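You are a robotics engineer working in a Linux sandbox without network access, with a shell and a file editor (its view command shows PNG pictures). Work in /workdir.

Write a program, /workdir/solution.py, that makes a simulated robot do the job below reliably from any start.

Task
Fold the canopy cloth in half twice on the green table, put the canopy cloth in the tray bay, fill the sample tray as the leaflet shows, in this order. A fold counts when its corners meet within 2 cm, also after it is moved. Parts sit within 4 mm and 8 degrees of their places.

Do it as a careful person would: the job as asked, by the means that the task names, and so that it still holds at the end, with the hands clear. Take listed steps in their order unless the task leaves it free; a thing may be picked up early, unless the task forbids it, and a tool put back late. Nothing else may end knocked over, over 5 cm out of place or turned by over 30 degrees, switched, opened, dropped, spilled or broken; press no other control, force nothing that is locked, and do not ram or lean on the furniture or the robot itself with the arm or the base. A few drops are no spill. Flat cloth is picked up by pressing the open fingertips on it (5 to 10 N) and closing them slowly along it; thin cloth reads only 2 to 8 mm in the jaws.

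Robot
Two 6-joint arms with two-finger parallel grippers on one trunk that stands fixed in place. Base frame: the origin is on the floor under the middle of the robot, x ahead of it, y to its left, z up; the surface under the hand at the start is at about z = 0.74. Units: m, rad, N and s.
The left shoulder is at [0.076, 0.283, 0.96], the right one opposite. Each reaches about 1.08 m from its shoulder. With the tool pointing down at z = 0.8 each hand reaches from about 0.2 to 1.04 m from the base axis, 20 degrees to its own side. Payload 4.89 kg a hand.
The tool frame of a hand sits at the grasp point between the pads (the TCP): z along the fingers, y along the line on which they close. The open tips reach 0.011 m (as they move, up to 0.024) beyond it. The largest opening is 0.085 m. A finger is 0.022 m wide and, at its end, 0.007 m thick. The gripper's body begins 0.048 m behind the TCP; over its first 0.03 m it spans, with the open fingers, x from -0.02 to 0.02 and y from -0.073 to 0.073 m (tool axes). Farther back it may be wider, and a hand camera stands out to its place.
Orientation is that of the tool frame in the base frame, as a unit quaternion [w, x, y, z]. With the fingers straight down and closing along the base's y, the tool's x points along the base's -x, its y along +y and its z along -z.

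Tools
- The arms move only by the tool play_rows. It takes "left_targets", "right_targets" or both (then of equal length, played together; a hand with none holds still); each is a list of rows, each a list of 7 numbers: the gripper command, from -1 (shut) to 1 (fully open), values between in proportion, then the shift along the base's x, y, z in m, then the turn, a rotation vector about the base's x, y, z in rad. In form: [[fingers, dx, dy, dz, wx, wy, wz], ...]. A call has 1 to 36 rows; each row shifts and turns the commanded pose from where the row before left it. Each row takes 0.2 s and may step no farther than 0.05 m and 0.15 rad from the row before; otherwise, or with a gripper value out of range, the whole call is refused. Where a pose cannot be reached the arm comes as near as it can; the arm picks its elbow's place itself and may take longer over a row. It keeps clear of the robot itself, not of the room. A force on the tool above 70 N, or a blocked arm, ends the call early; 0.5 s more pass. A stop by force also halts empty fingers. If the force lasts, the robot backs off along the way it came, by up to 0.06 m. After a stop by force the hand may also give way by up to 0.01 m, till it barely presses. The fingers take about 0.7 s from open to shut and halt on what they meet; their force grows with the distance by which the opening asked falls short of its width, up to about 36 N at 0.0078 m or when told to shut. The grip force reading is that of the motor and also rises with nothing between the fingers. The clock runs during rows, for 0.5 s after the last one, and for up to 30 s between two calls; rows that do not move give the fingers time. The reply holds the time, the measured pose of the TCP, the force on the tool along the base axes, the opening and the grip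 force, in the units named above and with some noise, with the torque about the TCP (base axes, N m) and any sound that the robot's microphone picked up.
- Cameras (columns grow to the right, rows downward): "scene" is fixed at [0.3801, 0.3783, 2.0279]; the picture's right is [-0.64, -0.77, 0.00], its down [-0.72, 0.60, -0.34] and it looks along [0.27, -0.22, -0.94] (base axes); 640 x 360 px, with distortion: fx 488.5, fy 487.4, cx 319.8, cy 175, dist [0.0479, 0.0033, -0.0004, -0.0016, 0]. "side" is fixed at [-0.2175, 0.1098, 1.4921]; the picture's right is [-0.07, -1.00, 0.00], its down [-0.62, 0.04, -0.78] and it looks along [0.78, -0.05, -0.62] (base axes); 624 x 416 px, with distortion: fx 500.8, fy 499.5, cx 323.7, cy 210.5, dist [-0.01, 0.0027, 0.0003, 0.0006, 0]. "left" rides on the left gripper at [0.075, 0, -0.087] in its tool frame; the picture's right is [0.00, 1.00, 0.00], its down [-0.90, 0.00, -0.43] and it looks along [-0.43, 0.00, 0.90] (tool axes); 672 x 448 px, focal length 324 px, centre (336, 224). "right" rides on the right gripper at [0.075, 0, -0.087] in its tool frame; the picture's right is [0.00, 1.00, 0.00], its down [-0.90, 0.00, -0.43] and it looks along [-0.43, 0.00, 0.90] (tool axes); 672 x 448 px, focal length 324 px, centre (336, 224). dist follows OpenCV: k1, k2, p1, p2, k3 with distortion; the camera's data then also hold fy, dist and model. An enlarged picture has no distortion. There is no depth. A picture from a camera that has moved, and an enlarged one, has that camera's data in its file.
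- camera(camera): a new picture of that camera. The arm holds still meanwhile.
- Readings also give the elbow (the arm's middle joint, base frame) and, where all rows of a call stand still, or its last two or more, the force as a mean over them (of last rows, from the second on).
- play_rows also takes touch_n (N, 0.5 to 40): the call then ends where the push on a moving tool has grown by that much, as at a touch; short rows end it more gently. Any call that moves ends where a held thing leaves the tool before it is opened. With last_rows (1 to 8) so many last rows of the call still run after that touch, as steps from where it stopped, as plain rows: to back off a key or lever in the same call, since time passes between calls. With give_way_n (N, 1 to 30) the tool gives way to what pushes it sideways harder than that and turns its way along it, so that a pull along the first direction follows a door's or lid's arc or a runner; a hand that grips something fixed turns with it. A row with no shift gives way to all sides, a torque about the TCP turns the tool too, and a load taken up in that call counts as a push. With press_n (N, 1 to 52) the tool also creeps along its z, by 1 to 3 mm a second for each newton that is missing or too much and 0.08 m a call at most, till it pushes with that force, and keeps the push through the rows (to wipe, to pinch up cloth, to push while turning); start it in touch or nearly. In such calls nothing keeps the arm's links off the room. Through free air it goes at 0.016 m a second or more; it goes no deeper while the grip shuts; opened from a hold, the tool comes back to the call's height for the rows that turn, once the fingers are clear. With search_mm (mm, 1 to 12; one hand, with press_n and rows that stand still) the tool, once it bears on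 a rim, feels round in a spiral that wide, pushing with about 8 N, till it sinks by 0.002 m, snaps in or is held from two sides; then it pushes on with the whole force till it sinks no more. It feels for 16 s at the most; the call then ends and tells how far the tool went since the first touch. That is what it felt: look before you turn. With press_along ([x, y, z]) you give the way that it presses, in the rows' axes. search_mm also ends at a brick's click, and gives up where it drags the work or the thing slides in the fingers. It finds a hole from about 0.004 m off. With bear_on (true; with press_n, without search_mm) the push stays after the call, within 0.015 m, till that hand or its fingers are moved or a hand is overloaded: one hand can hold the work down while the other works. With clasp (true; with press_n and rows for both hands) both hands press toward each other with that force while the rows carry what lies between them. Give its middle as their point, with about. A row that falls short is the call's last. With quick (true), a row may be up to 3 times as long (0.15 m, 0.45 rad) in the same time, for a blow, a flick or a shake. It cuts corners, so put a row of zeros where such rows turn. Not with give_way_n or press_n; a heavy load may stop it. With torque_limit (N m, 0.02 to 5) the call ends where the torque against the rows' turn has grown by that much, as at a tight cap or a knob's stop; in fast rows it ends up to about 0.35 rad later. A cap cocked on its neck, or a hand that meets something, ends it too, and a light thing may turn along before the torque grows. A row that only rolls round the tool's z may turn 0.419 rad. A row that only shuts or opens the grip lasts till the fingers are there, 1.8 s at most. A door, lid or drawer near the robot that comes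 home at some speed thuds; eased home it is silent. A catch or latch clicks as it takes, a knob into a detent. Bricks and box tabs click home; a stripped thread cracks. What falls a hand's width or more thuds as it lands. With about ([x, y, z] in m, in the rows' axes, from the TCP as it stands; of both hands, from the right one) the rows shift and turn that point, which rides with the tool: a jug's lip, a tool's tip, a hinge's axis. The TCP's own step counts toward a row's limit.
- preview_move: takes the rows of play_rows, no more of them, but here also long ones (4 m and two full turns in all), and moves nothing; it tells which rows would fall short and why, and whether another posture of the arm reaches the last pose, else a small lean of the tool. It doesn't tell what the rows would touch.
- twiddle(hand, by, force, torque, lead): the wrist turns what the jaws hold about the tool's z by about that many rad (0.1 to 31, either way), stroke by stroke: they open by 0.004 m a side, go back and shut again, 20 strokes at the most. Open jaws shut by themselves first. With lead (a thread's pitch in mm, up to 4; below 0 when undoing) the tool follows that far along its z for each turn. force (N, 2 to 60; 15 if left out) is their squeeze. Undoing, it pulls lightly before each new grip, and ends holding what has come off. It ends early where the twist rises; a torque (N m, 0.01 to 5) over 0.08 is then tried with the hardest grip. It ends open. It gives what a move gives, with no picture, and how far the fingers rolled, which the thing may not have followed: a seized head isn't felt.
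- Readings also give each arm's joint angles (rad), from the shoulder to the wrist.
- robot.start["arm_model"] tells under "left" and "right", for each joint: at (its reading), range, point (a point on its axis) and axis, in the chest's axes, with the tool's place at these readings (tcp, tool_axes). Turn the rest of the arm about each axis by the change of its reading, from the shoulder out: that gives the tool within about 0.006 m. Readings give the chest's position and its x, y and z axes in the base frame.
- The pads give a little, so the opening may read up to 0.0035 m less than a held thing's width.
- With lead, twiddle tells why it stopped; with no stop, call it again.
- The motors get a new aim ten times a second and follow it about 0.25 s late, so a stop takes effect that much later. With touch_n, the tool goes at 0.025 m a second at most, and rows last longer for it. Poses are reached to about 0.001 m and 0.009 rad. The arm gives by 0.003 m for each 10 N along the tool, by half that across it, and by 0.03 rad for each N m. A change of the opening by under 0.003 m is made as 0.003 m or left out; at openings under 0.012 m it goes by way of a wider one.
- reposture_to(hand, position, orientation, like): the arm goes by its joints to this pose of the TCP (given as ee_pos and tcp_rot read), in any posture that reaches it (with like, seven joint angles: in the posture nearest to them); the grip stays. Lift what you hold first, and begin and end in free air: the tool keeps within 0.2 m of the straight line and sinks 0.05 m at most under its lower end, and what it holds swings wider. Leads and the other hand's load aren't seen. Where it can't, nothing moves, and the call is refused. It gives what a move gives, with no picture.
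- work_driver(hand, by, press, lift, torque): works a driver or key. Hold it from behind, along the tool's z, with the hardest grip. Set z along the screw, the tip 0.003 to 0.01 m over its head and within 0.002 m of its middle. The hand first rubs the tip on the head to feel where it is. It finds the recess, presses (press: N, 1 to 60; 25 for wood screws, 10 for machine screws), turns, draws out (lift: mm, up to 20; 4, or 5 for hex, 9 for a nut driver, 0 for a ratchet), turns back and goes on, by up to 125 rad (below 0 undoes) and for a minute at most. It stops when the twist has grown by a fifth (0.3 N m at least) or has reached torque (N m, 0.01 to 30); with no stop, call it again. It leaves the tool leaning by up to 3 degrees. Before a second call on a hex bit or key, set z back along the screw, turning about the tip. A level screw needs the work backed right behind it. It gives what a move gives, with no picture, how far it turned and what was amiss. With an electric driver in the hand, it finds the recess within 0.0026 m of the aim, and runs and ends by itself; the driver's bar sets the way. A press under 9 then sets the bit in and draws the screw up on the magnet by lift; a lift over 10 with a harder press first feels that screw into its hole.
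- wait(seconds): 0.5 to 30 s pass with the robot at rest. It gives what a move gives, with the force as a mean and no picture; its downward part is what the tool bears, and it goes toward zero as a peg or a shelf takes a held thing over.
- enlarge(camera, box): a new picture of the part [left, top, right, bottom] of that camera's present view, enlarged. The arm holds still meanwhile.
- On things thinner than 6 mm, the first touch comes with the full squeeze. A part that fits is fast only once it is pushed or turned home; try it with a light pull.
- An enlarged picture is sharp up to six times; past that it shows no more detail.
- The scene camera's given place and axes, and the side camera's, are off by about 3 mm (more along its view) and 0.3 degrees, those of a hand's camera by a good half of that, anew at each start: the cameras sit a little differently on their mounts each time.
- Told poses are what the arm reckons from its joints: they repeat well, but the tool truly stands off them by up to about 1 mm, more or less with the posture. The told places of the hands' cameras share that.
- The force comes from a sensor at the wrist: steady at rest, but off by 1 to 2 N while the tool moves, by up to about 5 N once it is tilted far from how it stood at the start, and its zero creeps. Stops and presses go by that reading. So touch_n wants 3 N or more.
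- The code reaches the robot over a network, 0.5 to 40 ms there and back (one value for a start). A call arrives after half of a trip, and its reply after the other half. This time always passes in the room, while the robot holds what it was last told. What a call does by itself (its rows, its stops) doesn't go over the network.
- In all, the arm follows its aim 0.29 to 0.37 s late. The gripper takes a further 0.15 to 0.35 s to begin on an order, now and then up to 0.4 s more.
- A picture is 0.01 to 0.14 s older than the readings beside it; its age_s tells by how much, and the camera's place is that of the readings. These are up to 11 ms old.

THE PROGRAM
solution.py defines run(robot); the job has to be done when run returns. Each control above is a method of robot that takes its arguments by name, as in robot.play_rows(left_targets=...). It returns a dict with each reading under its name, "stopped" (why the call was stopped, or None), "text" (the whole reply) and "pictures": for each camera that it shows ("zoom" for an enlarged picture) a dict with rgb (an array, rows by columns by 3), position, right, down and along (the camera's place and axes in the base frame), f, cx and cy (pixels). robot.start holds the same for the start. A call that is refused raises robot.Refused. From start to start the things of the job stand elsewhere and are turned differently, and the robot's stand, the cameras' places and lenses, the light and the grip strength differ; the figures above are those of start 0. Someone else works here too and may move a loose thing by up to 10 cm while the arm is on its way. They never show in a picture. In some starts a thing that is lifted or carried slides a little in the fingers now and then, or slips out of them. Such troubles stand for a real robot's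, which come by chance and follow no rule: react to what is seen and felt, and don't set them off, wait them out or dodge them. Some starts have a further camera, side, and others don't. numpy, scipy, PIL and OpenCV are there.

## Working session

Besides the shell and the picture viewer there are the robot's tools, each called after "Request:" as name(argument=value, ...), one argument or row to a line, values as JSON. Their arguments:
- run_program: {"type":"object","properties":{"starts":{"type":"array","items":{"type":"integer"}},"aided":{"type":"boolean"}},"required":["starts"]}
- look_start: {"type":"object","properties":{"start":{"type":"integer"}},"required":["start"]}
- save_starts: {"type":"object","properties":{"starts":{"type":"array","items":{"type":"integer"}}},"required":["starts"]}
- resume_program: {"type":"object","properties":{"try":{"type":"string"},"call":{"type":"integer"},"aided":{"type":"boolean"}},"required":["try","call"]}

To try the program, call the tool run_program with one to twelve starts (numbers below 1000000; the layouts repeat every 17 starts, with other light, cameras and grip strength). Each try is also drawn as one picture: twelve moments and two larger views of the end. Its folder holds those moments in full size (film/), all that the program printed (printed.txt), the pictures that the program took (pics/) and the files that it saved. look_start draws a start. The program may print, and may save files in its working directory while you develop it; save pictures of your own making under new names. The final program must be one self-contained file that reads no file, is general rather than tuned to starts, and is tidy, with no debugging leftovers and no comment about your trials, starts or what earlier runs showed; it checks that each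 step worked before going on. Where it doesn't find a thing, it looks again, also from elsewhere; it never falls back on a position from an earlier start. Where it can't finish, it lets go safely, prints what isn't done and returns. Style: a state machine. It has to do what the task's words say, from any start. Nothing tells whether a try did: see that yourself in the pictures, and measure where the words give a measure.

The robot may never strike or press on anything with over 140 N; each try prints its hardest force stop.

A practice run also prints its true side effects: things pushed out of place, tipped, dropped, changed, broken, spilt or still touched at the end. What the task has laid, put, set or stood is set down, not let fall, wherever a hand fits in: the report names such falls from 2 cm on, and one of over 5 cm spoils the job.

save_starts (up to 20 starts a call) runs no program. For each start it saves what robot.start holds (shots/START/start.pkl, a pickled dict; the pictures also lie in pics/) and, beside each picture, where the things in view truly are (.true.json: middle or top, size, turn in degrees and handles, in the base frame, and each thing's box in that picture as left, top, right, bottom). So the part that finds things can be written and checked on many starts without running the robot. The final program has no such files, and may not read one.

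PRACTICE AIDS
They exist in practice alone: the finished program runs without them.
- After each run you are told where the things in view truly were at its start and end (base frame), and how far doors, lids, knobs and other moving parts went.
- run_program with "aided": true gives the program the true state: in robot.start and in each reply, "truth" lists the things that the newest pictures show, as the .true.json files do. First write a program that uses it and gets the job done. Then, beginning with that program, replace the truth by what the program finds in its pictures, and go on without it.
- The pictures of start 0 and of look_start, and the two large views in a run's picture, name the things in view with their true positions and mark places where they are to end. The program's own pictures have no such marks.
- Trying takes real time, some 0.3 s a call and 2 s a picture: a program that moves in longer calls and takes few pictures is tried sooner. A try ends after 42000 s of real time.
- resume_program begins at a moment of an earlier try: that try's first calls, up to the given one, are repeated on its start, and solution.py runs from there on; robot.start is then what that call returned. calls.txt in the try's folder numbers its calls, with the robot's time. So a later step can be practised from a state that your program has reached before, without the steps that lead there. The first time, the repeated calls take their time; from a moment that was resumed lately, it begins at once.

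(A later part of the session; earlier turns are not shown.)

```bash
cd /workdir && sed -n 1,400p src/d_cloth.py
```

```text
# ---------------------------------------------------------------- handling the cloth

PINCH = 0.036
DOWN = [0.0, 0.0, -1.0]


class Pinch:
    """A hand's pose on the cloth, which finger stays still (+1, -1 or 0 for neither) and its yaw for laying."""

    def __init__(self, pose, steady=0.0, lay_yaw=None):
        self.pose, self.steady, self.lay_yaw = pose, steady, lay_yaw

    def spot(self):
        return (self.pose.p + finger_length(PINCH) * self.pose.axes[:, 2])[:2]

    def shut(self):
        return self.pose.moved(at(self.steady * PINCH / 2 * left_of(toward(self.pose.yaw)), 0))


class ClothHands:
    """The ways in which the hands take, move and lay the cloth."""

    def __init__(self, rig, tray):
        self.rig, self.tray = rig, tray

    def right_edge(self):
        """How far toward the tray the cloth is laid."""
        return min(self.tray.place([-TRAY[0] / 2, y])[0] for y in (-TRAY[1] / 2, TRAY[1] / 2)) - 0.03

    def level(self, hand, xy, yaw, opening=PINCH, shift=0.0):
        """The pose with both fingertips down at xy, from which the hand can shift along its jaws, or None."""
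        rig = self.rig
        way = toward(yaw) * np.sign(np.cos(yaw - rig.bearing(hand, at(xy, 0))))
        lean = np.zeros(2)
        for spot in (xy + shift * left_of(toward(yaw)), xy):
            pose = rig.tipped(hand, at(spot, 0.004), yaw, lean, way, opening, most=0.85 - norm(lean))
            if pose is None:
                return None
            lean = pose.lean
        pose = pose.moved(at(unit(lean) * min(norm(lean), 0.3) * 0.012, 0.009 * np.sin(norm(lean)) - 0.004))
        return pose if rig.room(hand, pose, opening) > 0.002 else None

    def hover(self, hand, pose, height):
        """The pose over the given one, leaning more if the reach asks for it."""
        tip = pose.p + finger_length(0.0) * pose.axes[:, 2] + height * UP
        return self.rig.tipped(hand, tip, pose.yaw, pose.lean) or pose.backed(height)

    def touch_down(self, poses):
        """Lowers each hand from just over its pose till it touches."""
        for hand, pose in poses.items():
            self.rig.go(hand, pose.moved(-0.008 * UP), touch_n=4)

    def work_jaws(self, grips, start, end, force):
        """Shuts or opens the fingers slowly while they press on the cloth."""
        rig = self.rig
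        openings = [start, *np.linspace(start, end, 1 + round(abs(end - start) / 0.0065)), end, end]
        rows = {}
        for hand, grip in grips.items():
            steady = grip.steady * left_of(toward(rig.pose(hand).yaw))
            rows[hand] = [rig.row(hand, at(steady * (before - after) / 2, 0), jaws=after)
                          for before, after in zip(openings, openings[1:])]
            rig.jaws[hand] = end
        if not rig.play(rows, press_n=force, press_along=DOWN):
            rig.set_jaws({hand: end for hand in grips})

    def approach(self, grips):
        self.rig.move({hand: [self.hover(hand, grip.pose, 0.14)] for hand, grip in grips.items()},
                      jaws={hand: PINCH for hand in grips})

    def come_down(self, poses):
        self.rig.move({hand: [pose.moved(0.04 * UP), pose.moved(0.014 * UP)] for hand, pose in poses.items()})
        self.touch_down(poses)

    def hold_down(self, hand):
        self.rig.play({hand: [self.rig.row(hand)] * 3}, press_n=8, press_along=DOWN, bear_on=True)

    def pinch(self, grips, together=False):
        """Pinches the cloth up from over it and lifts it a little; unless all hands hold it, they let go again."""
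        rig = self.rig
        self.come_down({hand: grip.pose for hand, grip in grips.items()})
        for some in [grips] if together else [{hand: grip} for hand, grip in grips.items()]:
            self.work_jaws(some, PINCH, 0.0, 7.5)
        rig.move({hand: [rig.pose(hand).moved(0.02 * UP)] for hand in grips}, speed=0.1)
        held = self.holding(grips)
        if len(held) < len(grips):
            self.unpinch(held)
            self.leave(grips)
        return len(held) == len(grips)

    def holds(self, hand):
        return self.rig.width(hand) > 0.0006

    def holding(self, grips):
        return {hand: grip for hand, grip in grips.items() if self.holds(hand)}

    def unpinch(self, grips, stroke=False):
        """Sets the pinched cloth down and opens each pinch out again; with stroke, on to the cloth's edge."""
        rig = self.rig
        for hand in grips:
            self.touch_down({hand: rig.pose(hand).moved(-rig.tip(hand)[2] * UP)})
        for hand, grip in grips.items():
            self.work_jaws({hand: grip}, 0.0, PINCH + 0.01, 4)
            outward = -grip.steady * left_of(toward(rig.pose(hand).yaw))
            if stroke and len(grips) > 1 and outward[0] * OUTWARD[hand] > 0.9:
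                rig.go(hand, rig.pose(hand).moved(at(0.032 * outward, 0)), speed=0.04, press_n=3, press_along=DOWN)
                if hand == "left":
                    self.hold_down(hand)

    def rise(self, hands, height):
        self.rig.insist({hand: [self.hover(hand, self.rig.pose(hand), z) for z in (0.03, height)] for hand in hands})

    def leave(self, hands):
        rig = self.rig
        if any(rig.jaws[hand] < 0.018 for hand in hands):
            rig.set_jaws({hand: max(rig.jaws[hand], PINCH) for hand in hands})
        self.rise(hands, 0.12)

    def slide(self, hand, sheet, opening, track):
        """Presses the open fingertips on the cloth's middle and takes it along a track of (xy, turn), if it can."""
        rig = self.rig
        track = [(sheet.middle, 0.0)] + track
        yaws = rig.bearing(hand, at(track[-1][0], 0)) - track[-1][1] / 2 + np.radians(np.arange(-75, 76, 15))

        def footing(k):
            soles = sheet.middle + np.outer([-1, 1], left_of(toward(yaws[k]))) * (opening / 2 + 0.003)
            return min(sheet.grid.read(sheet.depth, soles).min(), 0.025) - 0.001 * abs(k - 5)

        for k in sorted(range(len(yaws)), key=footing, reverse=True):
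            poses = [self.level(hand, xy, yaws[k] + turn, opening) for xy, turn in track]
            if all(poses):
                break
        else:
            return False
        rig.go(hand, self.hover(hand, poses[0], 0.1), poses[0].moved(0.03 * UP), jaws=opening)
        rig.go(hand, poses[0].moved(-0.008 * UP), touch_n=3)
        lift = (rig.pose(hand).p - poses[0].p)[2]
        rig.go(hand, *[pose.moved(lift * UP) for pose in poses[1:]], speed=0.07, turn=0.6, press_n=3, press_along=DOWN)
        self.rise([hand], 0.1)
        return True


class Smoother(ClothHands):
    """Opens and flattens edges and corners that are curled or turned over."""

    def _across(self, hand, xy, way):
        """The handiest yaw at which the jaws close along way."""
        bearing = self.rig.bearing(hand, at(xy, 0))
        return bearing + wrap(heading(way) + np.pi / 2 - bearing, np.pi)

    def _pat(self, hand, spots, way, travel, floor=0.0):
        """Presses the shut fingertips on these spots, going that far along way as they come down."""
        rig, yaw, poses = self.rig, self._across(hand, spots[0], way), []
        for xy in spots:
            over = rig.tipped(hand, at(xy - travel * way, floor + 0.022), yaw, most=0.8)
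            pose = over and rig.tipped(hand, at(xy, floor), yaw, over.lean, most=0.2)
            if pose and min(rig.room(hand, p, without=["tray"] * (floor > 0)) for p in (over, pose)) > 0.002:
                poses.append((over, pose))
        for k, (over, pose) in enumerate(poses):
            rig.go(hand, self.hover(hand, rig.pose(hand), 0.022) if k else self.hover(hand, over, 0.05), over, jaws=0.0)
            rig.go(hand, pose.moved(0.002 * UP), pose.moved(-0.004 * UP), touch_n=4)
        if poses:
            self.rise([hand], 0.07)

    def _sweep(self, xy, way, first, last, lean, force):
        """One fingertip holds the cloth down at xy while the jaws open along way; a lean lifts the other off it."""
        rig, hand = self.rig, "left"
        yaw = self._across(hand, xy, way)
        steady = -np.sign(way @ left_of(toward(yaw)))
        pose = self.level(hand, xy + first / 2 * way, yaw, first, steady * (first - last) / 2)
        openings = [opening for opening in np.arange(last, first + 0.009, -0.005).round(3)
                    if pose and rig.room(hand, pose.moved(at((opening - first) / 2 * way, 0)), opening) > 0.003]
        if openings:
            pose = Pose(pose.p, yaw, pose.lean + lean * way)
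            rig.go(hand, self.hover(hand, pose, 0.05), pose.moved(0.018 * UP), jaws=first)
            self.touch_down({hand: pose})
            self.work_jaws({hand: Pinch(pose, steady)}, first, openings[0], force)
            self.rise([hand], 0.05)

    @staticmethod
    def _corner(sheet, k):
        """A place on the outline at the corner that a fingertip covers, the way outward and what is lacking."""
        xy, lack = sheet.lacks(k)[0]
        aside = left_of(unit(lack))
        return xy + 0.014 * (unit(sheet.middle - xy) @ aside) * aside, unit(lack), norm(lack)

    def ease_out(self, sheet, k):
        """A corner that lacks little has mostly a pleat; one that lacks much is turned over."""
        if sheet.flaws()[k] < 0.014:
            self.stretch_out(sheet, k, PINCH)
        else:
            self.brush_out(sheet, k)

    def stretch_out(self, sheet, k, span=0.05):
        """Draws a pleat at the corner out."""
        xy, way, _ = self._corner(sheet, k)
        self._sweep(xy - (0.011 + span) * way, way, span, span + 0.02, 0.0, 10)

    def pat_out(self, sheet, k):
        """Flattens a corner that is curled up."""
        xy, way, lack = self._corner(sheet, k)
        self._pat("left", [xy - 0.015 * way, xy + (lack - 0.006) * way], way, 0.012)

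    def brush_out(self, sheet, k):
        """Opens a corner that is turned over on top, and its edges."""
        hems = [(xy, unit(lack), norm(lack)) for xy, lack in sheet.lacks(k)[1:] if norm(lack) > 0.009]
        for xy, way, lack in [self._corner(sheet, k)] + hems:
            length = max(2 * lack + 0.036, 0.068)
            self._sweep(xy + (lack - length) * way, way, 0.013, min(length, 0.08), 0.04, 7)

    def square_up(self, sheet):
        """Draws the cloth out along its shorter diagonal."""
        rig, skew = self.rig, sheet.skew()
        ends = sheet.corners()[[3, 1] if skew > 0 else [0, 2]]
        way = unit(ends[0] - ends[1])
        spots = {hand: xy + 0.06 * OUTWARD[hand] * way for hand, xy in zip(HANDS, ends)}
        poses = {hand: self.level(hand, xy, rig.bearing(hand, at(xy, 0))) for hand, xy in spots.items()}
        if all(poses.values()) and rig.apart(poses, PINCH) > 0.015:
            self.approach({hand: Pinch(pose) for hand, pose in poses.items()})
            self.come_down(poses)
            self.hold_down("right")
            pull = min(abs(skew), 0.02) * way
            rig.go("left", rig.pose("left").moved(at(pull, 0)), speed=0.012, press_n=5, press_along=DOWN)
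            self.leave(HANDS)

    def pat_packet(self, hand, sheet):
        """Flattens the open end of the packet in the bay, toward its corners at the near left."""
        corners, room = sheet.corners(), BAY_SIZE / 2 - 0.018
        along = unit(corners[1] - corners[0])
        spots = corners[0] + turned([(0.065, 0.012), (0.038, 0.012), (0.02, 0.028), (0.008, 0.008)], heading(along))
        spots = [np.clip(self.tray.frame.from_base(at(xy, 0))[:2], BAY - room, BAY + room) for xy in spots]
        self._pat(hand, [self.tray.place(xy)[:2] for xy in spots], -left_of(along), 0.008, FLOOR)


class Spreader(ClothHands):
    """Opens the cloth out: both hands take the two likeliest corners, draw it taut and lay it."""

    FAR_EDGE = -0.03
    YAWS = ((90, 270), (180,))
    LIFT = [(-0.12, 0.32), (-0.22, 0.32)]

    def __init__(self, rig, tray):
        super().__init__(rig, tray)
        self.forget()

    def forget(self):
        self.known, self.taken = [], []
        self.laid, self.slid, self.stalled = False, None, False
        self.slides = self.misses = 0

    def unfold(self, sheet):
        """Starts anew on a cloth that lies folded along its near side."""
        self.forget()
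        corners = sheet.corners()
        self.taken, self.known = list(corners[:2]), [(xy, 1.0) for xy in corners[2:]]

    def advance(self, sheet):
        """One step toward a flat cloth; gives the place where the cloth then lies."""
        if self.tray.block().beside(sheet.middle) < 0.03:
            return self.fetch(sheet)
        self._recall(sheet)
        pairs = self._pairs(sheet)
        for merit, a, b in pairs:
            if merit < pairs[0][0] - (0.15, 0.5, 9.0)[min(self.slides, 2)]:
                break
            grips = self._grips(sheet, a, b)
            if grips:
                self.stalled = sheet.open
                return self._take(grips, dict(zip(HANDS, (a, b))))
        if pairs and self.slides < 2 and self._arrange(sheet, *pairs[0][1:]):
            return self.rig.tip("left")[:2]
        for tip in sorted(sheet.tips(), key=lambda t: -self._worth(t) - 3 * norm(t.xy - sheet.middle)):
            grip = self._grip("left", sheet, tip, 0.0)
            if grip:
                return self._take({"left": grip}, {"left": tip})
        return self.fetch(sheet)

    def _recall(self, sheet):
        """Brings what is known of the corners up to date: what trails behind a lay is nearly always one."""
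        if self.slid:
            follow = self.slid[0].carried_to(sheet, self.slid[1])
            self.known = [(follow(xy), value) for xy, value in self.known]
            self.taken = [follow(xy) for xy in self.taken]
        if self.laid:
            free = [tip.xy for tip in sheet.tips() if all(norm(tip.xy - xy) > 0.09 for xy in self.taken)]
            if free:
                tail = max(free, key=lambda xy: min(norm(xy - held) for held in self.taken))
                depth = self.FAR_EDGE - tail[1]
                self.known += [(xy, 0.85 if xy is tail else 0.3 + 0.45 * ((self.FAR_EDGE - xy[1]) / depth) ** 4)
                               for xy in free if xy is tail or xy[1] < self.FAR_EDGE - 0.6 * depth]
        self.slid, self.laid = None, False

    def _worth(self, tip):
        """How likely the tip is one of the cloth's own corners."""
        near = [(norm(xy - tip.xy), value) for xy, value in self.known if norm(xy - tip.xy) < 0.045]
        prior = min(near)[1] if near else np.interp(tip.angle, [0.9, 1.7, 2.3], [0.4, 0.15, 0.0])
        return float(max(prior, np.interp(tip.likeness, [0.4, 0.8], [0, 1]))) + 0.15 * tip.likeness

    def _pairs(self, sheet):
        """(merit, left tip, right tip), the best first."""
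        found = []
        tips = sheet.tips()
        for a in tips:
            for b in tips:
                line = b.xy - a.xy
                if norm(line) < 0.15 or unit(left_of(line)) @ (sheet.middle - a.xy) > 0.015:
                    continue
                merit = self._worth(a) + self._worth(b) + 3 * min(norm(line), 0.26) - 0.06 * abs(heading(line))
                merit -= 0.7 * (norm(line) > 0.305)
                if self.taken and all(min(norm(tip.xy - xy) for xy in self.taken) < 0.05 for tip in (a, b)):
                    merit -= 0.1 if sheet.open and not self.stalled else 0.9
                found.append((merit, a, b))
        return sorted(found, key=lambda pair: -pair[0])

    def _lay_spot(self, hand, yaw):
        """Where the hand lays its corner down when it stands at this yaw."""
        slant = abs(np.sin(yaw))
        x = self.right_edge() - np.interp(slant, [0.0, 0.7, 1.0], [0.025, 0.04, 0.07])
        y = self.FAR_EDGE - np.interp(slant, [0.0, 0.7, 1.0], [0.032, 0.028, 0.012])
        return np.array([x - 0.19 * (hand == "left"), y])

    def _lay_yaws(self, hand):
        """Jaws along the held edge leave it smoothest; they turn from there only as the reach asks for it."""
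        for yaws in self.YAWS:
            good = [yaw for yaw in np.radians(yaws) if self.level(hand, self._lay_spot(hand, yaw), yaw)]
            if good:
                return good
        return []

    def _grip(self, hand, sheet, tip, slant):
        """The pinch nearest to the tip that has both fingertips on the cloth, or None."""
        spots = Grid(tip.xy - 0.06, tip.xy + 0.06, 0.002).points()[..., :2].reshape(-1, 2)
        turn = slant + wrap(heading(tip.inward) - heading([-OUTWARD[hand], -1.0]) - slant)
        options = []
        for lay_yaw in self._lay_yaws(hand):
            for skew in np.radians([0, -15, 15, -30, 30, -45, 45]):
                yaw = lay_yaw + turn + skew
                soles = turned([(u, side * (PINCH / 2 + v)) for u in (-0.006, 0.006) for v in (0.0015, 0.0055)
                                for side in (-1, 1)], yaw)
                good = spots[sheet.grid.read(sheet.depth, spots[:, None] + soles).min(1) >= 0.0035 + 0.004 * self.misses]
                roll = wrap(lay_yaw - self.rig.bearing(hand, at(self._lay_spot(hand, lay_yaw), 0))) + turn + skew
                if len(good) and abs(roll) < Rig.ROLL:
                    xy = good[np.linalg.norm(good - tip.xy, axis=1).argmin()]
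                    cost = norm(xy - tip.xy) + 0.02 * abs(skew) * tip.likeness + 0.002 * abs(roll)
                    options.append((cost, xy, yaw, lay_yaw))
        for _, xy, yaw, lay_yaw in sorted(options, key=lambda option: option[0]):
            steady = np.sign((xy - tip.xy) @ left_of(toward(yaw)))
            pose = self.level(hand, xy, yaw, shift=steady * PINCH / 2)
            if pose and xy[1] > FRONT + 0.02:
                return Pinch(pose, steady, lay_yaw)
        return None

    def _grips(self, sheet, a, b):
        slant = heading(b.xy - a.xy)
        if abs(slant) > 1.1:
            return None
        grips = {hand: self._grip(hand, sheet, tip, slant) for hand, tip in zip(HANDS, (a, b))}
        return grips if all(grips.values()) and self._gap(grips) > 0.015 else None

    def _gap(self, grips):
        """The least gap between the arms, from these pinches till the cloth hangs before the robot."""
        rig = self.rig
        shut = {hand: grip.shut() for hand, grip in grips.items()}
        ends = self._paths(grips, self._slack_span(shut), self.LIFT)
        ways = {hand: [rig.unwound(hand, pose) for pose in (self.hover(hand, shut[hand], 0.14), ends[hand][0])] for hand in grips}
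        return min(rig.apart({hand: grip.pose for hand, grip in grips.items()}, PINCH), rig.apart(shut),
                   *(rig.apart({hand: a.blend(b, s) for hand, (a, b) in ways.items()}) for s in np.linspace(0, 1, 6)))

    @staticmethod
    def _slack_span(poses):
        tips = [pose.p + finger_length(0.0) * pose.axes[:, 2] for pose in poses.values()]
        return max(norm(tips[0] - tips[-1]) - 0.01, 0.145)

    def _arrange(self, sheet, a, b):
        """Slides the cloth so that these tips lie where the hands can take them."""
        outline, edge = sheet.outline[::5] - sheet.middle, self.right_edge()

        def excess(turn):
            return turned(outline, turn)[:, 0].max() - turned(b.xy - sheet.middle, turn)[0]

        square = -heading(b.xy - a.xy)
        turn = min(square - np.radians([0, 15, 30]), key=lambda t: excess(t) + 0.03 * abs(t - square))
        ends = turned([a.xy - sheet.middle, b.xy - sheet.middle], turn)
        goal = np.array([edge - min(max(excess(turn) - 0.02, 0), 0.02) - ends[1, 0],
                         min(self.FAR_EDGE - ends[:, 1].max(), -0.1)])
        track = []
        for share in np.linspace(0, 1, 9)[1:]:
            xy = sheet.middle + min(2 * share, 1) * (goal - sheet.middle)
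            if share < 1:
                xy -= np.maximum(xy + turned(outline, share * turn).max(0) - [edge + 0.02, 0.07], 0)
            track.append((xy, share * (turn + np.clip(0.3 * turn, -0.4, 0.4) * sheet.area / SIDE ** 2)))
        if not self.slide("left", sheet, 0.075, track):
            return False
        self.slid, self.slides = (sheet, turn), self.slides + 1
        return True

    def _paths(self, grips, span, way):
        """The poses of the hands, span apart, along a way of (y from where they lay the cloth, z)."""
        rig = self.rig
```

```bash
cd /workdir && sed -n 400,706p src/d_cloth.py
```

```text
        rig = self.rig
        spots = {hand: self._lay_spot(hand, grip.lay_yaw) for hand, grip in grips.items()}
        if len(grips) > 1:
            spots["left"][0] = spots["right"][0] - span
        paths = {}
        for hand, grip in grips.items():
            end = self.level(hand, spots[hand] + [0.0, way[-1][0]], grip.lay_yaw, shift=-grip.steady * 0.056)
            leans = [end.lean if end and z < 0.038 else (0.0, 0.0) for _, z in way]
            paths[hand] = [rig.tipped(hand, at(spots[hand] + [0.0, y], z), grip.lay_yaw, lean) or rig.pose(hand)
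                           for (y, z), lean in zip(way, leans)]
        return paths

    def _carry(self, grips, span, way, **options):
        """Takes the hands along such a way; gives those that still hold the cloth."""
        self.rig.insist(self._paths(grips, span, way), **options)
        return self.holding(grips)

    def _take(self, grips, tips):
        """Lifts the cloth by these tips, draws it taut and lays it out behind them."""
        rig = self.rig
        values = {hand: min(self._worth(tip), 1.0) for hand, tip in tips.items()}
        self.approach(grips)
        if not self.pinch(grips):
            self.misses = (self.misses + 1) % 3
            self.taken = self.taken if self.misses else [tip.xy for tip in tips.values()]
            return np.mean([tip.xy for tip in tips.values()], 0) - [0.0, 0.08]
        span = self._slack_span({hand: rig.pose(hand) for hand in grips})
        self.rise(grips, 0.14)
        both = len(self._carry(grips, span, self.LIFT)) > 1
        if both:
            rig.go("left", *[self._paths(grips, wide, self.LIFT)["left"][-1] for wide in np.linspace(span, 0.38, 5)[1:]], touch_n=4)
            span = rig.tip("right")[0] - rig.tip("left")[0] - 0.003
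        short = both * float(np.interp(span, [0.26, 0.32], [0.0, 0.06]))
        by_edge = both and min(values.values()) > 0.5 and span < 0.275
        if by_edge:
            way = [(-0.34, 0.31), (-0.335, 0.13), (-0.28, 0.06), (-0.15, 0.04)]
        else:
            way = [(-0.26, 0.29 - short), (-0.21, 0.22 - short), (-0.06 - short, 0.06)]
        held = self._carry(grips, span, way + [(0.008 - short, 0.036), (-short, 0.018)], speed=0.14)
        spots = {hand: rig.tip(hand)[:2] + [0.03 * OUTWARD[hand], 0.02] for hand in held}
        self.unpinch(held, stroke=by_edge)
        self.leave(grips)
        self.slides, self.misses, self.laid = 0, 0, bool(held)
        self.known = [(xy, 0.9 * values[hand]) for hand, xy in spots.items()]
        self.taken = list(spots.values()) or [tip.xy for tip in tips.values()]
        return np.array([self.right_edge() - 0.15, -0.16])

    def fetch(self, sheet):
        """Takes the cloth by its middle from wherever it lies and lays it on the free table; gives that place."""
        rig, x = self.rig, self.right_edge() - 0.11
        spot = sheet.grid.place(np.unravel_index(sheet.depth.argmax(), sheet.depth.shape)[::-1])
        for hand in HANDS:
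            poses = [rig.tipped(hand, p, rig.bearing(hand, p), opening=PINCH, most=0.6)
                     for p in (at(spot, -0.004), np.array([x, -0.22, 0.3]), np.array([x, -0.2, 0.17]), np.array([x, -0.08, 0.03]))]
            if all(poses) and rig.room(hand, poses[0].moved(0.03 * UP), PINCH) > 0.002:
                rig.make_way(hand, self.hover(hand, poses[0], 0.2), PINCH)
                rig.go(hand, poses[0].moved(0.07 * UP))
                rig.go(hand, poses[0], touch_n=4)
                grips = {hand: Pinch(poses[0])}
                self.work_jaws(grips, PINCH, 0.0, 8)
                self.rise(grips, 0.3)
                rig.insist({hand: poses[1:]}, speed=0.14)
                self.unpinch(self.holding(grips))
                self.leave(grips)
                self.forget()
                return np.array([x, -0.15])
        return None


class Folder(ClothHands):
    """Folds the cloth in half by lifting it at its middle line with both hands and laying it down on one side."""

    YAWS = {"left": 0.0, "right": np.pi}
    # Ways of (y, z, lean). Laid from over the table's front, the corners that tend to curl up end inside the packet.
    HALVING = [(-0.4, 0.15, -0.2), (-0.395, 0.11, -0.2), (-0.34, 0.095, -0.4), (-0.295, 0.08, -0.55), (-0.25, 0.048, -0.7),
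               (-0.205, 0.008, -0.8), (-0.17, 0.04, -0.8)]
    TURNING = [(-0.02, 0.192, 0.2), (-0.03, 0.175, 0.2), (-0.13, 0.15, 0.4), (-0.18, 0.118, 0.55), (-0.225, 0.064, 0.7),
               (-0.27, 0.01, 0.8), (-0.305, 0.05, 0.8)]

    def grips(self, sheet, share=0.5):
        """Pinches just inside the left and right edges, at this share of the way from the near edge, or None."""
        a, b, c, d = sheet.corners()
        spots = {"left": a + share * (d - a), "right": b + share * (c - b)}
        line, grips = spots["right"] - spots["left"], {}
        for hand, xy in spots.items():
            # A leaning fingertip bears on its outer edge only, so it goes farther in.
            for inset in (0.016, 0.025):
                pose = self.level(hand, xy - inset * OUTWARD[hand] * unit(line), heading(line) + self.YAWS[hand])
                if pose is None or abs(heading(line)) > 0.4:
                    return None
                if not pose.lean.any():
                    break
            grips[hand] = Pinch(pose)
        return grips

    def in_place(self, sheet):
        """Whether the flat cloth lies within reach, clear of the tray and of the table's front."""
        clear = self.tray.block().beside(sheet.outline).min() > 0.015 and sheet.outline[:, 1].min() > FRONT + 0.012
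        return clear and abs(sheet.slant()) < 0.25 and bool(self.grips(sheet))

    def centre(self, sheet):
        goal = np.array([self.right_edge() - 0.005 - SIDE / 2, -0.165])
        return self.slide("left", sheet, 0.075, [(goal + sheet.middle - sheet.corners().mean(0), -sheet.slant())])

    def fold(self, sheet, share=0.5):
        """Turns the far half under the near one, or a larger share of the near part under the rest.

        False if the cloth was not lifted.
        """
        rig, grips = self.rig, self.grips(sheet, share)
        if not grips:
            return False
        spots = {hand: grip.spot() for hand, grip in grips.items()}
        right = self.right_edge() - sheet.grid.read(sheet.depth, [spots["right"]])[0]
        xs = {"left": right - norm(spots["right"] - spots["left"]) + 0.003, "right": right}
        paths = {hand: self._lay_poses(hand, x, self.HALVING if share == 0.5 else self.TURNING) for hand, x in xs.items()}
        if not all(paths.values()):
            return False
        self.approach(grips)
        for hand, grip in grips.items():
            view = rig.view(hand)
            if not sheet.unmoved(view):
                return False
            if share == 0.5:
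                grip.pose = self._centred(grip, sheet, view)
        if not self.pinch(grips, together=True):
            return False
        rig.move({hand: [self.hover(hand, rig.pose(hand), share * SIDE + 0.015), path[0]] for hand, path in paths.items()}, speed=0.12)
        rig.move({hand: path[1:-1] for hand, path in paths.items()}, speed=0.09)
        rig.set_jaws({hand: 0.025 for hand in grips})
        rig.insist({hand: [path[-1], self.hover(hand, path[-1], 0.1)] for hand, path in paths.items()}, speed=0.12)
        return True

    def _lay_poses(self, hand, x, way):
        """The hand's poses on that way, tipping the ridge over as far as reach and room allow, or None."""
        rig, yaw = self.rig, self.YAWS[hand]
        for most in np.arange(0.8, 0.05, -0.05):
            poses = [rig.tipped(hand, [x, y, z], yaw, (0.0, np.clip(lean, -most, most)), most=0.8) for y, z, lean in way]
            if all(pose and rig.room(hand, pose, 0.025) > 0.002 for pose in poses):
                return poses
        return None

    def _centred(self, grip, sheet, view):
        """The pose shifted along its jaws onto the cloth's middle line, which runs just beside a stripe."""
        pose, spot = grip.pose, grip.spot()
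        way = left_of(toward(pose.yaw))
        beside = np.sign(sheet.stripe_offset(sheet.corners().mean(0), way, 0.05)) * np.ptp(STRIPE_INSETS) / 2
        shift = Sheet(view, spot, 0.1, self.tray).stripe_offset(spot + beside * way, way)
        return pose.moved(at(np.clip(shift, -0.01, 0.01) * way, 0))


class Scooper(ClothHands):
    """Takes all layers of the folded cloth by an end that stands out over the table's front."""

    OVERHANG = 0.022
    GAP = 0.003
    TO_CORNER = 0.02
    FLAT = 1.3
    YAW = np.pi
    # The turned end comes down steeply, so that its free corners don't droop, and from their side, so that they trail.
    LANDING = [(0.086, 0.109, 0.2, 0.008), (0.051, 0.087, 0.2, 0.012), (0.028, 0.055, 0.25, 0.015),
               (0.012, 0.028, 0.35, 0.011), (0.003, 0.015, 0.6, 0.004), (-0.001, 0.011, 0.9, 0.0)]

    def __init__(self, rig, tray):
        super().__init__(rig, tray)
        self.x, self.front, self.depth = 0.0, FRONT, SIDE

    def choose_place(self, x, depth):
        """Measures the table's front at x, where folded cloth of this depth is to stand out over it."""
        rig = self.rig
        for aside in (0.0, -0.15, 0.15):
            rig.make_way("left", rig.facing("left", [x + aside, -0.255, 0.0], 0.35, np.pi / 2), JAW_MAX)
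            front = front_edge(rig.view("left"), x)
            if front:
                break
        self.x, self.front, self.depth = x, front or FRONT, depth

    def goal(self):
        return np.array([self.x, self.front - self.OVERHANG + self.depth / 2])

    def overhang(self, sheet):
        return self.depth - (sheet.corners()[2:, 1].mean() - self.front)

    def in_place(self, sheet):
        aside = sheet.corners()[:, 0].mean() - self.x
        return abs(self.overhang(sheet) - self.OVERHANG + 0.003) < 0.009 and abs(aside) < 0.025 and abs(sheet.slant()) < 0.06

    def swing(self, sheet, turn):
        """Slides the folded cloth to where it has room, turns it there till it is square to the table, and on to its place."""
        corners, goal = sheet.corners(), self.goal()
        middle = corners.mean(0)
        if not turn and sheet.outline[:, 1].min() < self.front:
            middle = corners[2:].mean(0) - self.depth / 2 * left_of(toward(sheet.slant()))
        turn -= sheet.slant()
        reach = np.linalg.norm(corners - sheet.middle, axis=1).max()
        pivot = np.array([min(goal[0], self.right_edge() + 0.02 - reach), max(goal[1], FRONT + reach)])
        track = [(pivot, share * turn) for share in np.linspace(0, 1, 5)] if abs(turn) > 0.4 else []
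        return self.slide("left", sheet, 0.075, track + [(goal + turned(sheet.middle - middle, turn), turn)])

    @staticmethod
    def _resting(tip, yaw, lean, opening):
        """The pose with the jaws one over the other and the lower fingertip at tip."""
        pose = Pose(tip, yaw, lean)
        lower = pose.axes[:, 1] * -np.sign(pose.axes[2, 1])
        return pose.moved(-finger_length(opening) * pose.axes[:, 2] - opening / 2 * lower)

    def _work_upper_jaw(self, hand, tip, yaw, lean, openings):
        """Takes the jaws through these openings while the lower fingertip stays at tip."""
        rig = self.rig
        steps = [rig.pose(hand).p] + [self._resting(tip, yaw, lean, opening).p for opening in openings]
        rig.jaws[hand] = openings[-1]
        rig.play({hand: [rig.row(hand, b - a, jaws=opening) for a, b, opening in zip(steps, steps[1:], openings)]
                  + [rig.row(hand)] * 2})

    def _scoop(self, hand, x, sheet):
        """Sweeps the drooping layers up with the lower finger and shuts the jaws; False if they hold nothing."""
        rig, y = self.rig, self.front - self.GAP
        way = [(0.06, 0.1, 0.8), (0.065, 0.0, 1.15), (0.04, -0.04, self.FLAT), (0.0, -0.04, self.FLAT),
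               (0.0, -0.022, self.FLAT), (0.007, -0.003, self.FLAT), (0.0, -0.003, self.FLAT)]
        poses = [self._resting([x, y - back, z], self.YAW, (0.0, lean), JAW_MAX) for back, z, lean in way]
        rig.make_way(hand, poses[0], JAW_MAX)
        if not sheet.unmoved(rig.view(hand), self.front + 0.02):
            return False
        rig.go(hand, *poses[1:3])
        rig.go(hand, poses[3], speed=0.08)
        rig.go(hand, *poses[4:], speed=0.03)
        self._work_upper_jaw(hand, [x, y - 0.001, -0.001], self.YAW, (0.0, self.FLAT), np.linspace(JAW_MAX, 0.0, 9)[1:])
        if rig.width(hand) > 0.001:
            return True
        rig.set_jaws({hand: JAW_MAX})
        rig.go(hand, *poses[1::-1])
        return False

    def _carry(self, hand, poses, speed):
        """Takes the held cloth through these poses; False, with the hand drawn off, if it has lost the cloth."""
        self.rig.go(hand, *poses, speed=speed)
        if self.holds(hand):
            return True
        self.leave([hand])
        return False

    def _let_go(self, hand):
        """Opens the jaws a little and draws the lower finger out from under the cloth."""
        rig = self.rig
        pose = rig.pose(hand)
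        self._work_upper_jaw(hand, rig.tip(hand), pose.yaw, pose.lean, [0.008, 0.016])
        out = rig.pose(hand).moved(at(-0.03 * unit(pose.lean), 0.0))
        rig.insist({hand: [self.hover(hand, out, height) for height in (0.022, 0.1)]}, speed=0.1)

    def fold_place(self):
        """The x at which the left hand reaches farthest over the table's front."""
        root = self.rig.frame.from_base(self.rig.arms["left"].root)
        return float(np.clip(root[0] + 0.255, -0.2, self.right_edge() - 0.075))

    def fold(self, sheet):
        """Turns the strip's near half over onto its far half; False if it was not lifted."""
        rig, hand, corners = self.rig, "left", sheet.corners()
        x, held = corners[:2, 0].mean() + 0.003, self.overhang(sheet) - self.GAP
        if not self._scoop(hand, x, sheet):
            return False
        to_corner, radius = corners[1, 0] - x + 0.005, self.depth / 2 - held
        end = Frame([corners[2, 0], self.front + 0.008 + self.depth / 2, 0.0], 0.0)

        def over(back, z, lean, aside=0.0):
            tip = end.to_base([aside - to_corner, -back, z])
            return self._resting(tip, self.YAW + end.yaw, turned([0.0, lean], end.yaw), 0.0)

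        def arc(degrees, slack):
            angle = np.radians(degrees)
            back, z = (radius - slack) * toward(angle) + [self.depth / 2, 0.0]
            return over(back, z, np.clip(np.pi / 2 - angle - 0.3 * (degrees < 60), -most, 0.85))

        most = next((lean for lean in np.arange(0.9, 0.3, -0.05) if rig.reaches(hand, over(held, 0.011, -lean - 0.04))), 0.3)
        if self._carry(hand, [arc(14, 0.0)], 0.08) and self._carry(hand, [arc(k, 0.004) for k in (25, 45, 70, 90)], 0.1):
            end = strip_end(rig.view(hand), end)
            landing = [over(held + back, z, -min(lean, most), aside) for back, z, lean, aside in self.LANDING]
            if self._carry(hand, landing[:3], 0.08) and self._carry(hand, landing[3:], 0.05):
                self._let_go(hand)
        return True

    def carrier(self):
        """The hand that reaches the bay with the least stretch."""
        return min(HANDS, key=lambda hand: self.rig.posture(hand, Pose(self.tray.place(BAY, 0.1), 0.0, (0.0, 0.5))).stretch)

    def _lay_poses(self, hand, x, near, length):
        """The way on which the hanging packet is laid with its held end at near, as flat as there is room for."""
        rig, turn = self.rig, self.tray.frame.yaw
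        for last in np.arange(0.9, 0.45, -0.05):
            way = [(0.115, length + 0.07, 0.5), (0.11, length + 0.005, 0.5), (0.04, 0.055, (0.5 + last) / 2), (0.0, 0.018, last)]
            poses = [rig.tipped(hand, self.tray.place([x, near + y], z), self.YAW + turn, turned([0.0, lean], turn))
                     for y, z, lean in way]
            if all(poses) and min(rig.room(hand, pose, 0.018, ["tray"]) for pose in poses) > 0.008:
                return poses
        return None

    def stow(self, sheet):
        """Lays the packet in the bay; False if it was not lifted."""
        rig, hand = self.rig, self.carrier()
        x, y = sheet.corners()[:, 0].mean() - self.TO_CORNER, self.front - self.GAP
        held = self.overhang(sheet) - self.GAP
        lift = [rig.tipped(hand, [x, y + on, z], self.YAW, (0.0, lean)) for on, z, lean in ((0.015, 0.05, 1.2), (0.08, 0.19, 0.5))]
        lay = self._lay_poses(hand, BAY[0] - self.TO_CORNER, BAY[1] - self.depth / 2 + held + 0.005, self.depth - held)
        if not lay or not all(lift) or not self._scoop(hand, x, sheet):
            return False
        if self._carry(hand, lift + lay[:1], 0.12) and self._carry(hand, lay[1:], 0.06):
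            self._let_go(hand)
        return True
```

```bash
cd /workdir && cat src/c_sheet.py
```

```text
# ---------------------------------------------------------------- seeing the cloth

SIDE = 0.28
STRIPE_INSETS = (0.022, 0.033)
STRIPE_WIDTH = 0.012
STRIPE_PITCH = 0.056


def strip_end(view, frame):
    """The frame moved onto the far right corner of the cloth, if the picture shows that near it."""
    edges = Edges.joined([Edges.line((0.0, -0.07), (0.0, -0.01), 0.003, 20), Edges.line((-0.01, 0.0), (-0.12, 0.0), 0.003, 30)])
    found, count = align(frame, view, [(edges, 1 - greenness(view.rgb), 0.3)], (0.025, 0.008), 0.003)
    return found if count >= 32 else frame


class Tip:
    """A point of the cloth's outline, its two edges, and how like one of its own corners it looks."""

    def __init__(self, xy, edges, likeness):
        self.xy, self.edges, self.likeness = xy, edges, likeness
        self.inward = unit(edges[0] + edges[1])
        self.angle = float(np.arccos(np.clip(edges[0] @ edges[1], -1, 1)))


class Sheet:
    """The cloth as one picture shows it, mapped onto the table."""

    def __init__(self, view, centre, reach, tray, height=0.003):
        self.grid = Grid(np.asarray(centre[:2]) - reach, np.asarray(centre[:2]) + reach, 0.001)
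        points = self.grid.points(height)
        self.rgb = view.sample(points)
        self.seen = ndimage.binary_erosion(view.shows(points)) & inside(points, TABLE + [0.0, 0.2])
        self.on_green = (points[..., 1] > FRONT + 0.003) & (tray.block().beside(points) > 0.008)
        red, green, blue = log_colours(self.rgb, 1.0).transpose(2, 0, 1)
        self.stripes = green - blue + 1.5 * (green - red)
        self.mask = self._cut_out(blue - green, blue - red)
        self.area = self.mask.sum() * self.grid.step ** 2
        self.found, self.open = self.area > 0.006, self.area > 0.84 * SIDE ** 2
        if self.found:
            rows, columns = np.nonzero(self.mask)
            self.middle = self.grid.place([columns.mean(), rows.mean()])
            self.whole = not (ndimage.binary_dilation(self.mask, iterations=3) & ~self.seen).any()
            self.outline = self._trace()
            self.depth = cv2.distanceTransform(self.mask.astype(np.uint8), cv2.DIST_L2, 5) * self.grid.step

    def _cut_out(self, blueness, depth):
        if not self.seen.any():
            return self.seen
        table = self.seen & (blueness < np.percentile(blueness[self.seen], 10) + 0.08)
        blueness, depth = blueness - np.median(blueness[table]), depth - np.median(depth[table])
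        sure = self.seen & (blueness > 0.55) & (depth > 0.5)
        likely = (sure | self.seen & self.on_green & (blueness > 0.4) & (depth > 0.22)).astype(np.uint8)
        labels, count = ndimage.label(cv2.morphologyEx(likely, cv2.MORPH_OPEN, np.ones((3, 3), np.uint8)))
        votes = np.bincount(labels[sure], minlength=count + 1)
        votes[0] = 0
        if votes.max() < 200:
            return np.zeros_like(sure)
        return ndimage.binary_fill_holes(labels == votes.argmax())

    def _trace(self):
        """The outline, counter-clockwise, a point to each millimetre."""
        contours, _ = cv2.findContours(self.mask.astype(np.uint8), cv2.RETR_EXTERNAL, cv2.CHAIN_APPROX_NONE)
        line = max(contours, key=len)
        line = line[::1 if cv2.contourArea(line, oriented=True) > 0 else -1, 0].astype(float)
        line = ndimage.gaussian_filter1d(line, 1.0, axis=0, mode="wrap")
        along = np.concatenate([[0], np.cumsum(np.linalg.norm(np.diff(line, axis=0), axis=1))])
        marks = np.arange(0, along[-1], 1.0)
        return self.grid.place(np.stack([np.interp(marks, along, line[:, k]) for k in (0, 1)], -1))

    def covers(self, xy):
        return self.grid.read(self.mask.astype(np.float32), xy)

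    def unmoved(self, view, nearest=FRONT):
        """Whether another picture shows hardly any of the table just within the outline, beyond that y."""
        inward = (np.roll(self.outline, -5, 0) - np.roll(self.outline, 5, 0)) @ [[0, 100], [-100, 0]]
        within = np.column_stack([self.outline + 0.01 * inward, np.full(len(inward), 0.004)])[None]
        seen = view.shows(within) & (self.outline[:, 1] > nearest)
        return (seen & (view.sample(within, greenness(view.rgb)) > 0.6)).sum() <= 0.12 * seen.sum()

    def corners(self):
        """Where four straight lines along its sides meet, counter-clockwise from the near left."""
        box = cv2.boxPoints(cv2.minAreaRect(self.outline.astype(np.float32))).astype(float)
        box = np.array(sorted(box, key=lambda corner: heading(corner - box.mean(0))))
        for _ in range(2):
            lines = []
            for a, b in zip(box, np.roll(box, -1, 0)):
                along, off = turned(self.outline - a, -heading(b - a)).T
                near = (np.abs(along / norm(b - a) - 0.5) < 0.42) & (off < 0.045)
                if near.sum() < 20:
                    return box
                lines.append(cv2.fitLine(self.outline[near].astype(np.float32), cv2.DIST_L1, 0, 1e-4, 1e-3).ravel())
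            normals = np.array([left_of(line[:2]) for line in lines])
            offsets = np.array([normal @ line[2:] for normal, line in zip(normals, lines)])
            box = np.array([np.linalg.lstsq(normals[[k - 1, k]], offsets[[k - 1, k]], rcond=None)[0] for k in range(4)])
        return box

    def sides(self):
        """The lengths of its near, right, far and left sides."""
        corners = self.corners()
        return np.linalg.norm(np.roll(corners, -1, 0) - corners, axis=1)

    def slant(self):
        """How far its sides are turned from those of the table."""
        a, b, c, d = self.corners()
        return heading(b + c - a - d + left_of(a + b - c - d))

    def measures(self, width, depth, slack):
        """Whether it is a rectangle of about this size."""
        return np.abs(self.sides() - [width, depth, width, depth]).max() < slack and self.area > 0.85 * width * depth

    def _beyond_stripe(self, a, b):
        """How far each point of the outline lies beyond the last stripe along the side from a to b."""
        along, steps = unit(b - a), np.arange(-0.02, 0.11, 0.001)
        marks = np.arange(0.0, norm(b - a), 0.002)
        patch = a + marks[:, None, None] * along + steps[:, None] * left_of(along)
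        stripes, within = self.grid.read(self.stripes, patch), self.grid.read(self.depth, patch) > 0.002
        ridges = (stripes[:, 11:-11] - np.maximum(stripes[:, 22:], stripes[:, :-22])) * (within[:, 22:] & within[:, :-22])
        waves = np.maximum(ridges, 0) ** 2 * np.interp(steps[11:-11], [0.04, 0.07], [1.0, 0.3])
        waves = ndimage.gaussian_filter1d(waves @ np.exp(2j * np.pi * (steps[11:-11] - 0.014) / STRIPE_PITCH), 4)
        turns = np.unwrap(np.angle(waves)) / (2 * np.pi)
        line = 0.014 + STRIPE_PITCH * (turns - np.round(np.median(turns)))
        return np.interp((self.outline - a) @ along, marks, line) - (self.outline - a) @ left_of(along)

    def _shortfalls(self):
        """The ways from each point of the outline to where the stripes put the near, right, far and left edges."""
        corners = self.corners()
        ends = list(zip(corners, np.roll(corners, -1, 0)))
        beyond = [self._beyond_stripe(a, b) for a, b in ends]
        margins = [np.percentile(np.sort(out)[-250:], 75) for out in beyond]

        def doubt(k):
            """How unlikely it is that side k has the narrow margin and the opposite side the wide one."""
            missing = np.subtract(STRIPE_INSETS, [margins[k], margins[k - 2]])
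            return np.sqrt(np.abs(missing) * np.where(missing < 0, 3, 1)).sum()

        return np.array([np.outer(np.maximum(STRIPE_INSETS[int(doubt(k) > doubt(k - 2))] - beyond[k], 0), left_of(unit(a - b)))
                         for k, (a, b) in enumerate(ends)])

    def lacks(self, k):
        """(point of the outline, way from it to the flat cloth's outline) at corner k, then along its two edges."""
        corners, ways = self.corners(), self._shortfalls()
        j = np.linalg.norm(ways[k] + ways[k - 1], axis=1).argmin()
        found = [(self.outline[j], ways[k, j] + ways[k - 1, j])]
        for share, (side, end) in itertools.product((0.1, 0.21, 0.32, 0.43), ((k, k - 3), (k - 1, k - 1))):
            j = np.linalg.norm(self.outline - corners[k] - share * (corners[end] - corners[k]), axis=1).argmin()
            found.append((self.outline[j], ways[side, j]))
        return found

    def flaws(self):
        """How far each corner falls short of that of the cloth laid flat."""
        ways = self._shortfalls()
        return np.linalg.norm(ways + np.roll(ways, 1, 0), axis=-1).min(1)

    def skew(self):
        """By how much the diagonal from the near left corner is longer than the other."""
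        a, b, c, d = (self.lacks(k)[0][0] for k in range(4))
        return norm(a - c) - norm(b - d)

    def stripe_offset(self, xy, way, band=0.01):
        """How far from xy, along way, the nearest stripe crosses."""
        steps = np.linspace(-STRIPE_PITCH, STRIPE_PITCH, 113)
        patch = xy + steps[:, None, None] * way + np.linspace(-band, band, 21)[None, :, None] * left_of(way)
        profile = self.grid.read(self.stripes, patch).mean(1) * np.hanning(len(steps))
        return float(np.angle(profile @ np.exp(2j * np.pi * steps / STRIPE_PITCH))) * STRIPE_PITCH / (2 * np.pi)

    def carried_to(self, other, turn):
        """The map of places on this sheet to those on the other, which is it after a slide and about this turn."""
        rows, columns = np.nonzero(self.mask[::6, ::6])
        spots = self.grid.place(6 * np.column_stack([columns, rows])) - self.middle
        turn = max(turn + np.radians(np.arange(-45, 46, 5)),
                   key=lambda t: other.covers(other.middle + turned(spots, t)).mean() - 0.03 * abs(t - turn))
        return lambda xy: other.middle + turned(xy - self.middle, turn)

    def _angles(self, span):
        back, on = (np.roll(self.outline, k, 0) - self.outline for k in (span, -span))
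        return np.arctan2(on[:, 0] * back[:, 1] - on[:, 1] * back[:, 0], (on * back).sum(1)) % (2 * np.pi)

    def tips(self):
        line = self.outline
        angle = np.minimum(self._angles(18), self._angles(45) + 0.1)
        sharpest = (angle == ndimage.minimum_filter1d(angle, 31, mode="wrap")) & (angle < 2.35)
        clear = ndimage.binary_erosion(self.seen, iterations=6).astype(np.float32)
        tips = []
        for k in np.nonzero(sharpest & (self.grid.read(clear, line) > 0.5))[0]:
            edges = [unit(line[(k + sense * 30) % len(line)] - line[(k + sense * 4) % len(line)]) for sense in (1, -1)]
            xy = line[k] - 0.001 * unit(edges[0] + edges[1])
            tips.append(Tip(xy, edges, self._corner_likeness(xy, edges)))
        return tips

    def _corner_likeness(self, xy, edges):
        """At its own corners, the cloth's first stripes cross at set distances from both edges."""
        steps = np.arange(0.004, 0.047, 0.002)
        patch = xy + steps[:, None, None] * edges[0] + steps[None, :, None] * edges[1]
        inside = self.covers(patch) > 0.5
        if inside.mean() < 0.7:
            return 0.0
        seen = self.grid.read(self.stripes, patch)[inside]
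        seen = unit(seen - seen.mean())
        insets = np.arange(0.014, 0.04, 0.0015)
        trust = np.exp(-0.5 * (np.abs(insets[:, None] + 0.001 - STRIPE_INSETS).min(1) / 0.007) ** 2)
        bands = np.clip((STRIPE_WIDTH / 2 - np.abs(steps - insets[:, None])) / 0.005 + 0.5, 0, 1)
        drawn = np.maximum(bands[:, None, :, None], bands[None, :, None, :])[:, :, inside]
        drawn = drawn - drawn.mean(-1, keepdims=True)
        match = drawn @ seen / (np.linalg.norm(drawn, axis=-1) + 1e-9)
        square = np.exp(-0.5 * (np.arcsin(np.clip(edges[0] @ edges[1], -1, 1)) / 0.45) ** 2)
        return float(max((match * trust * trust[:, None]).max(), 0) * square)
```

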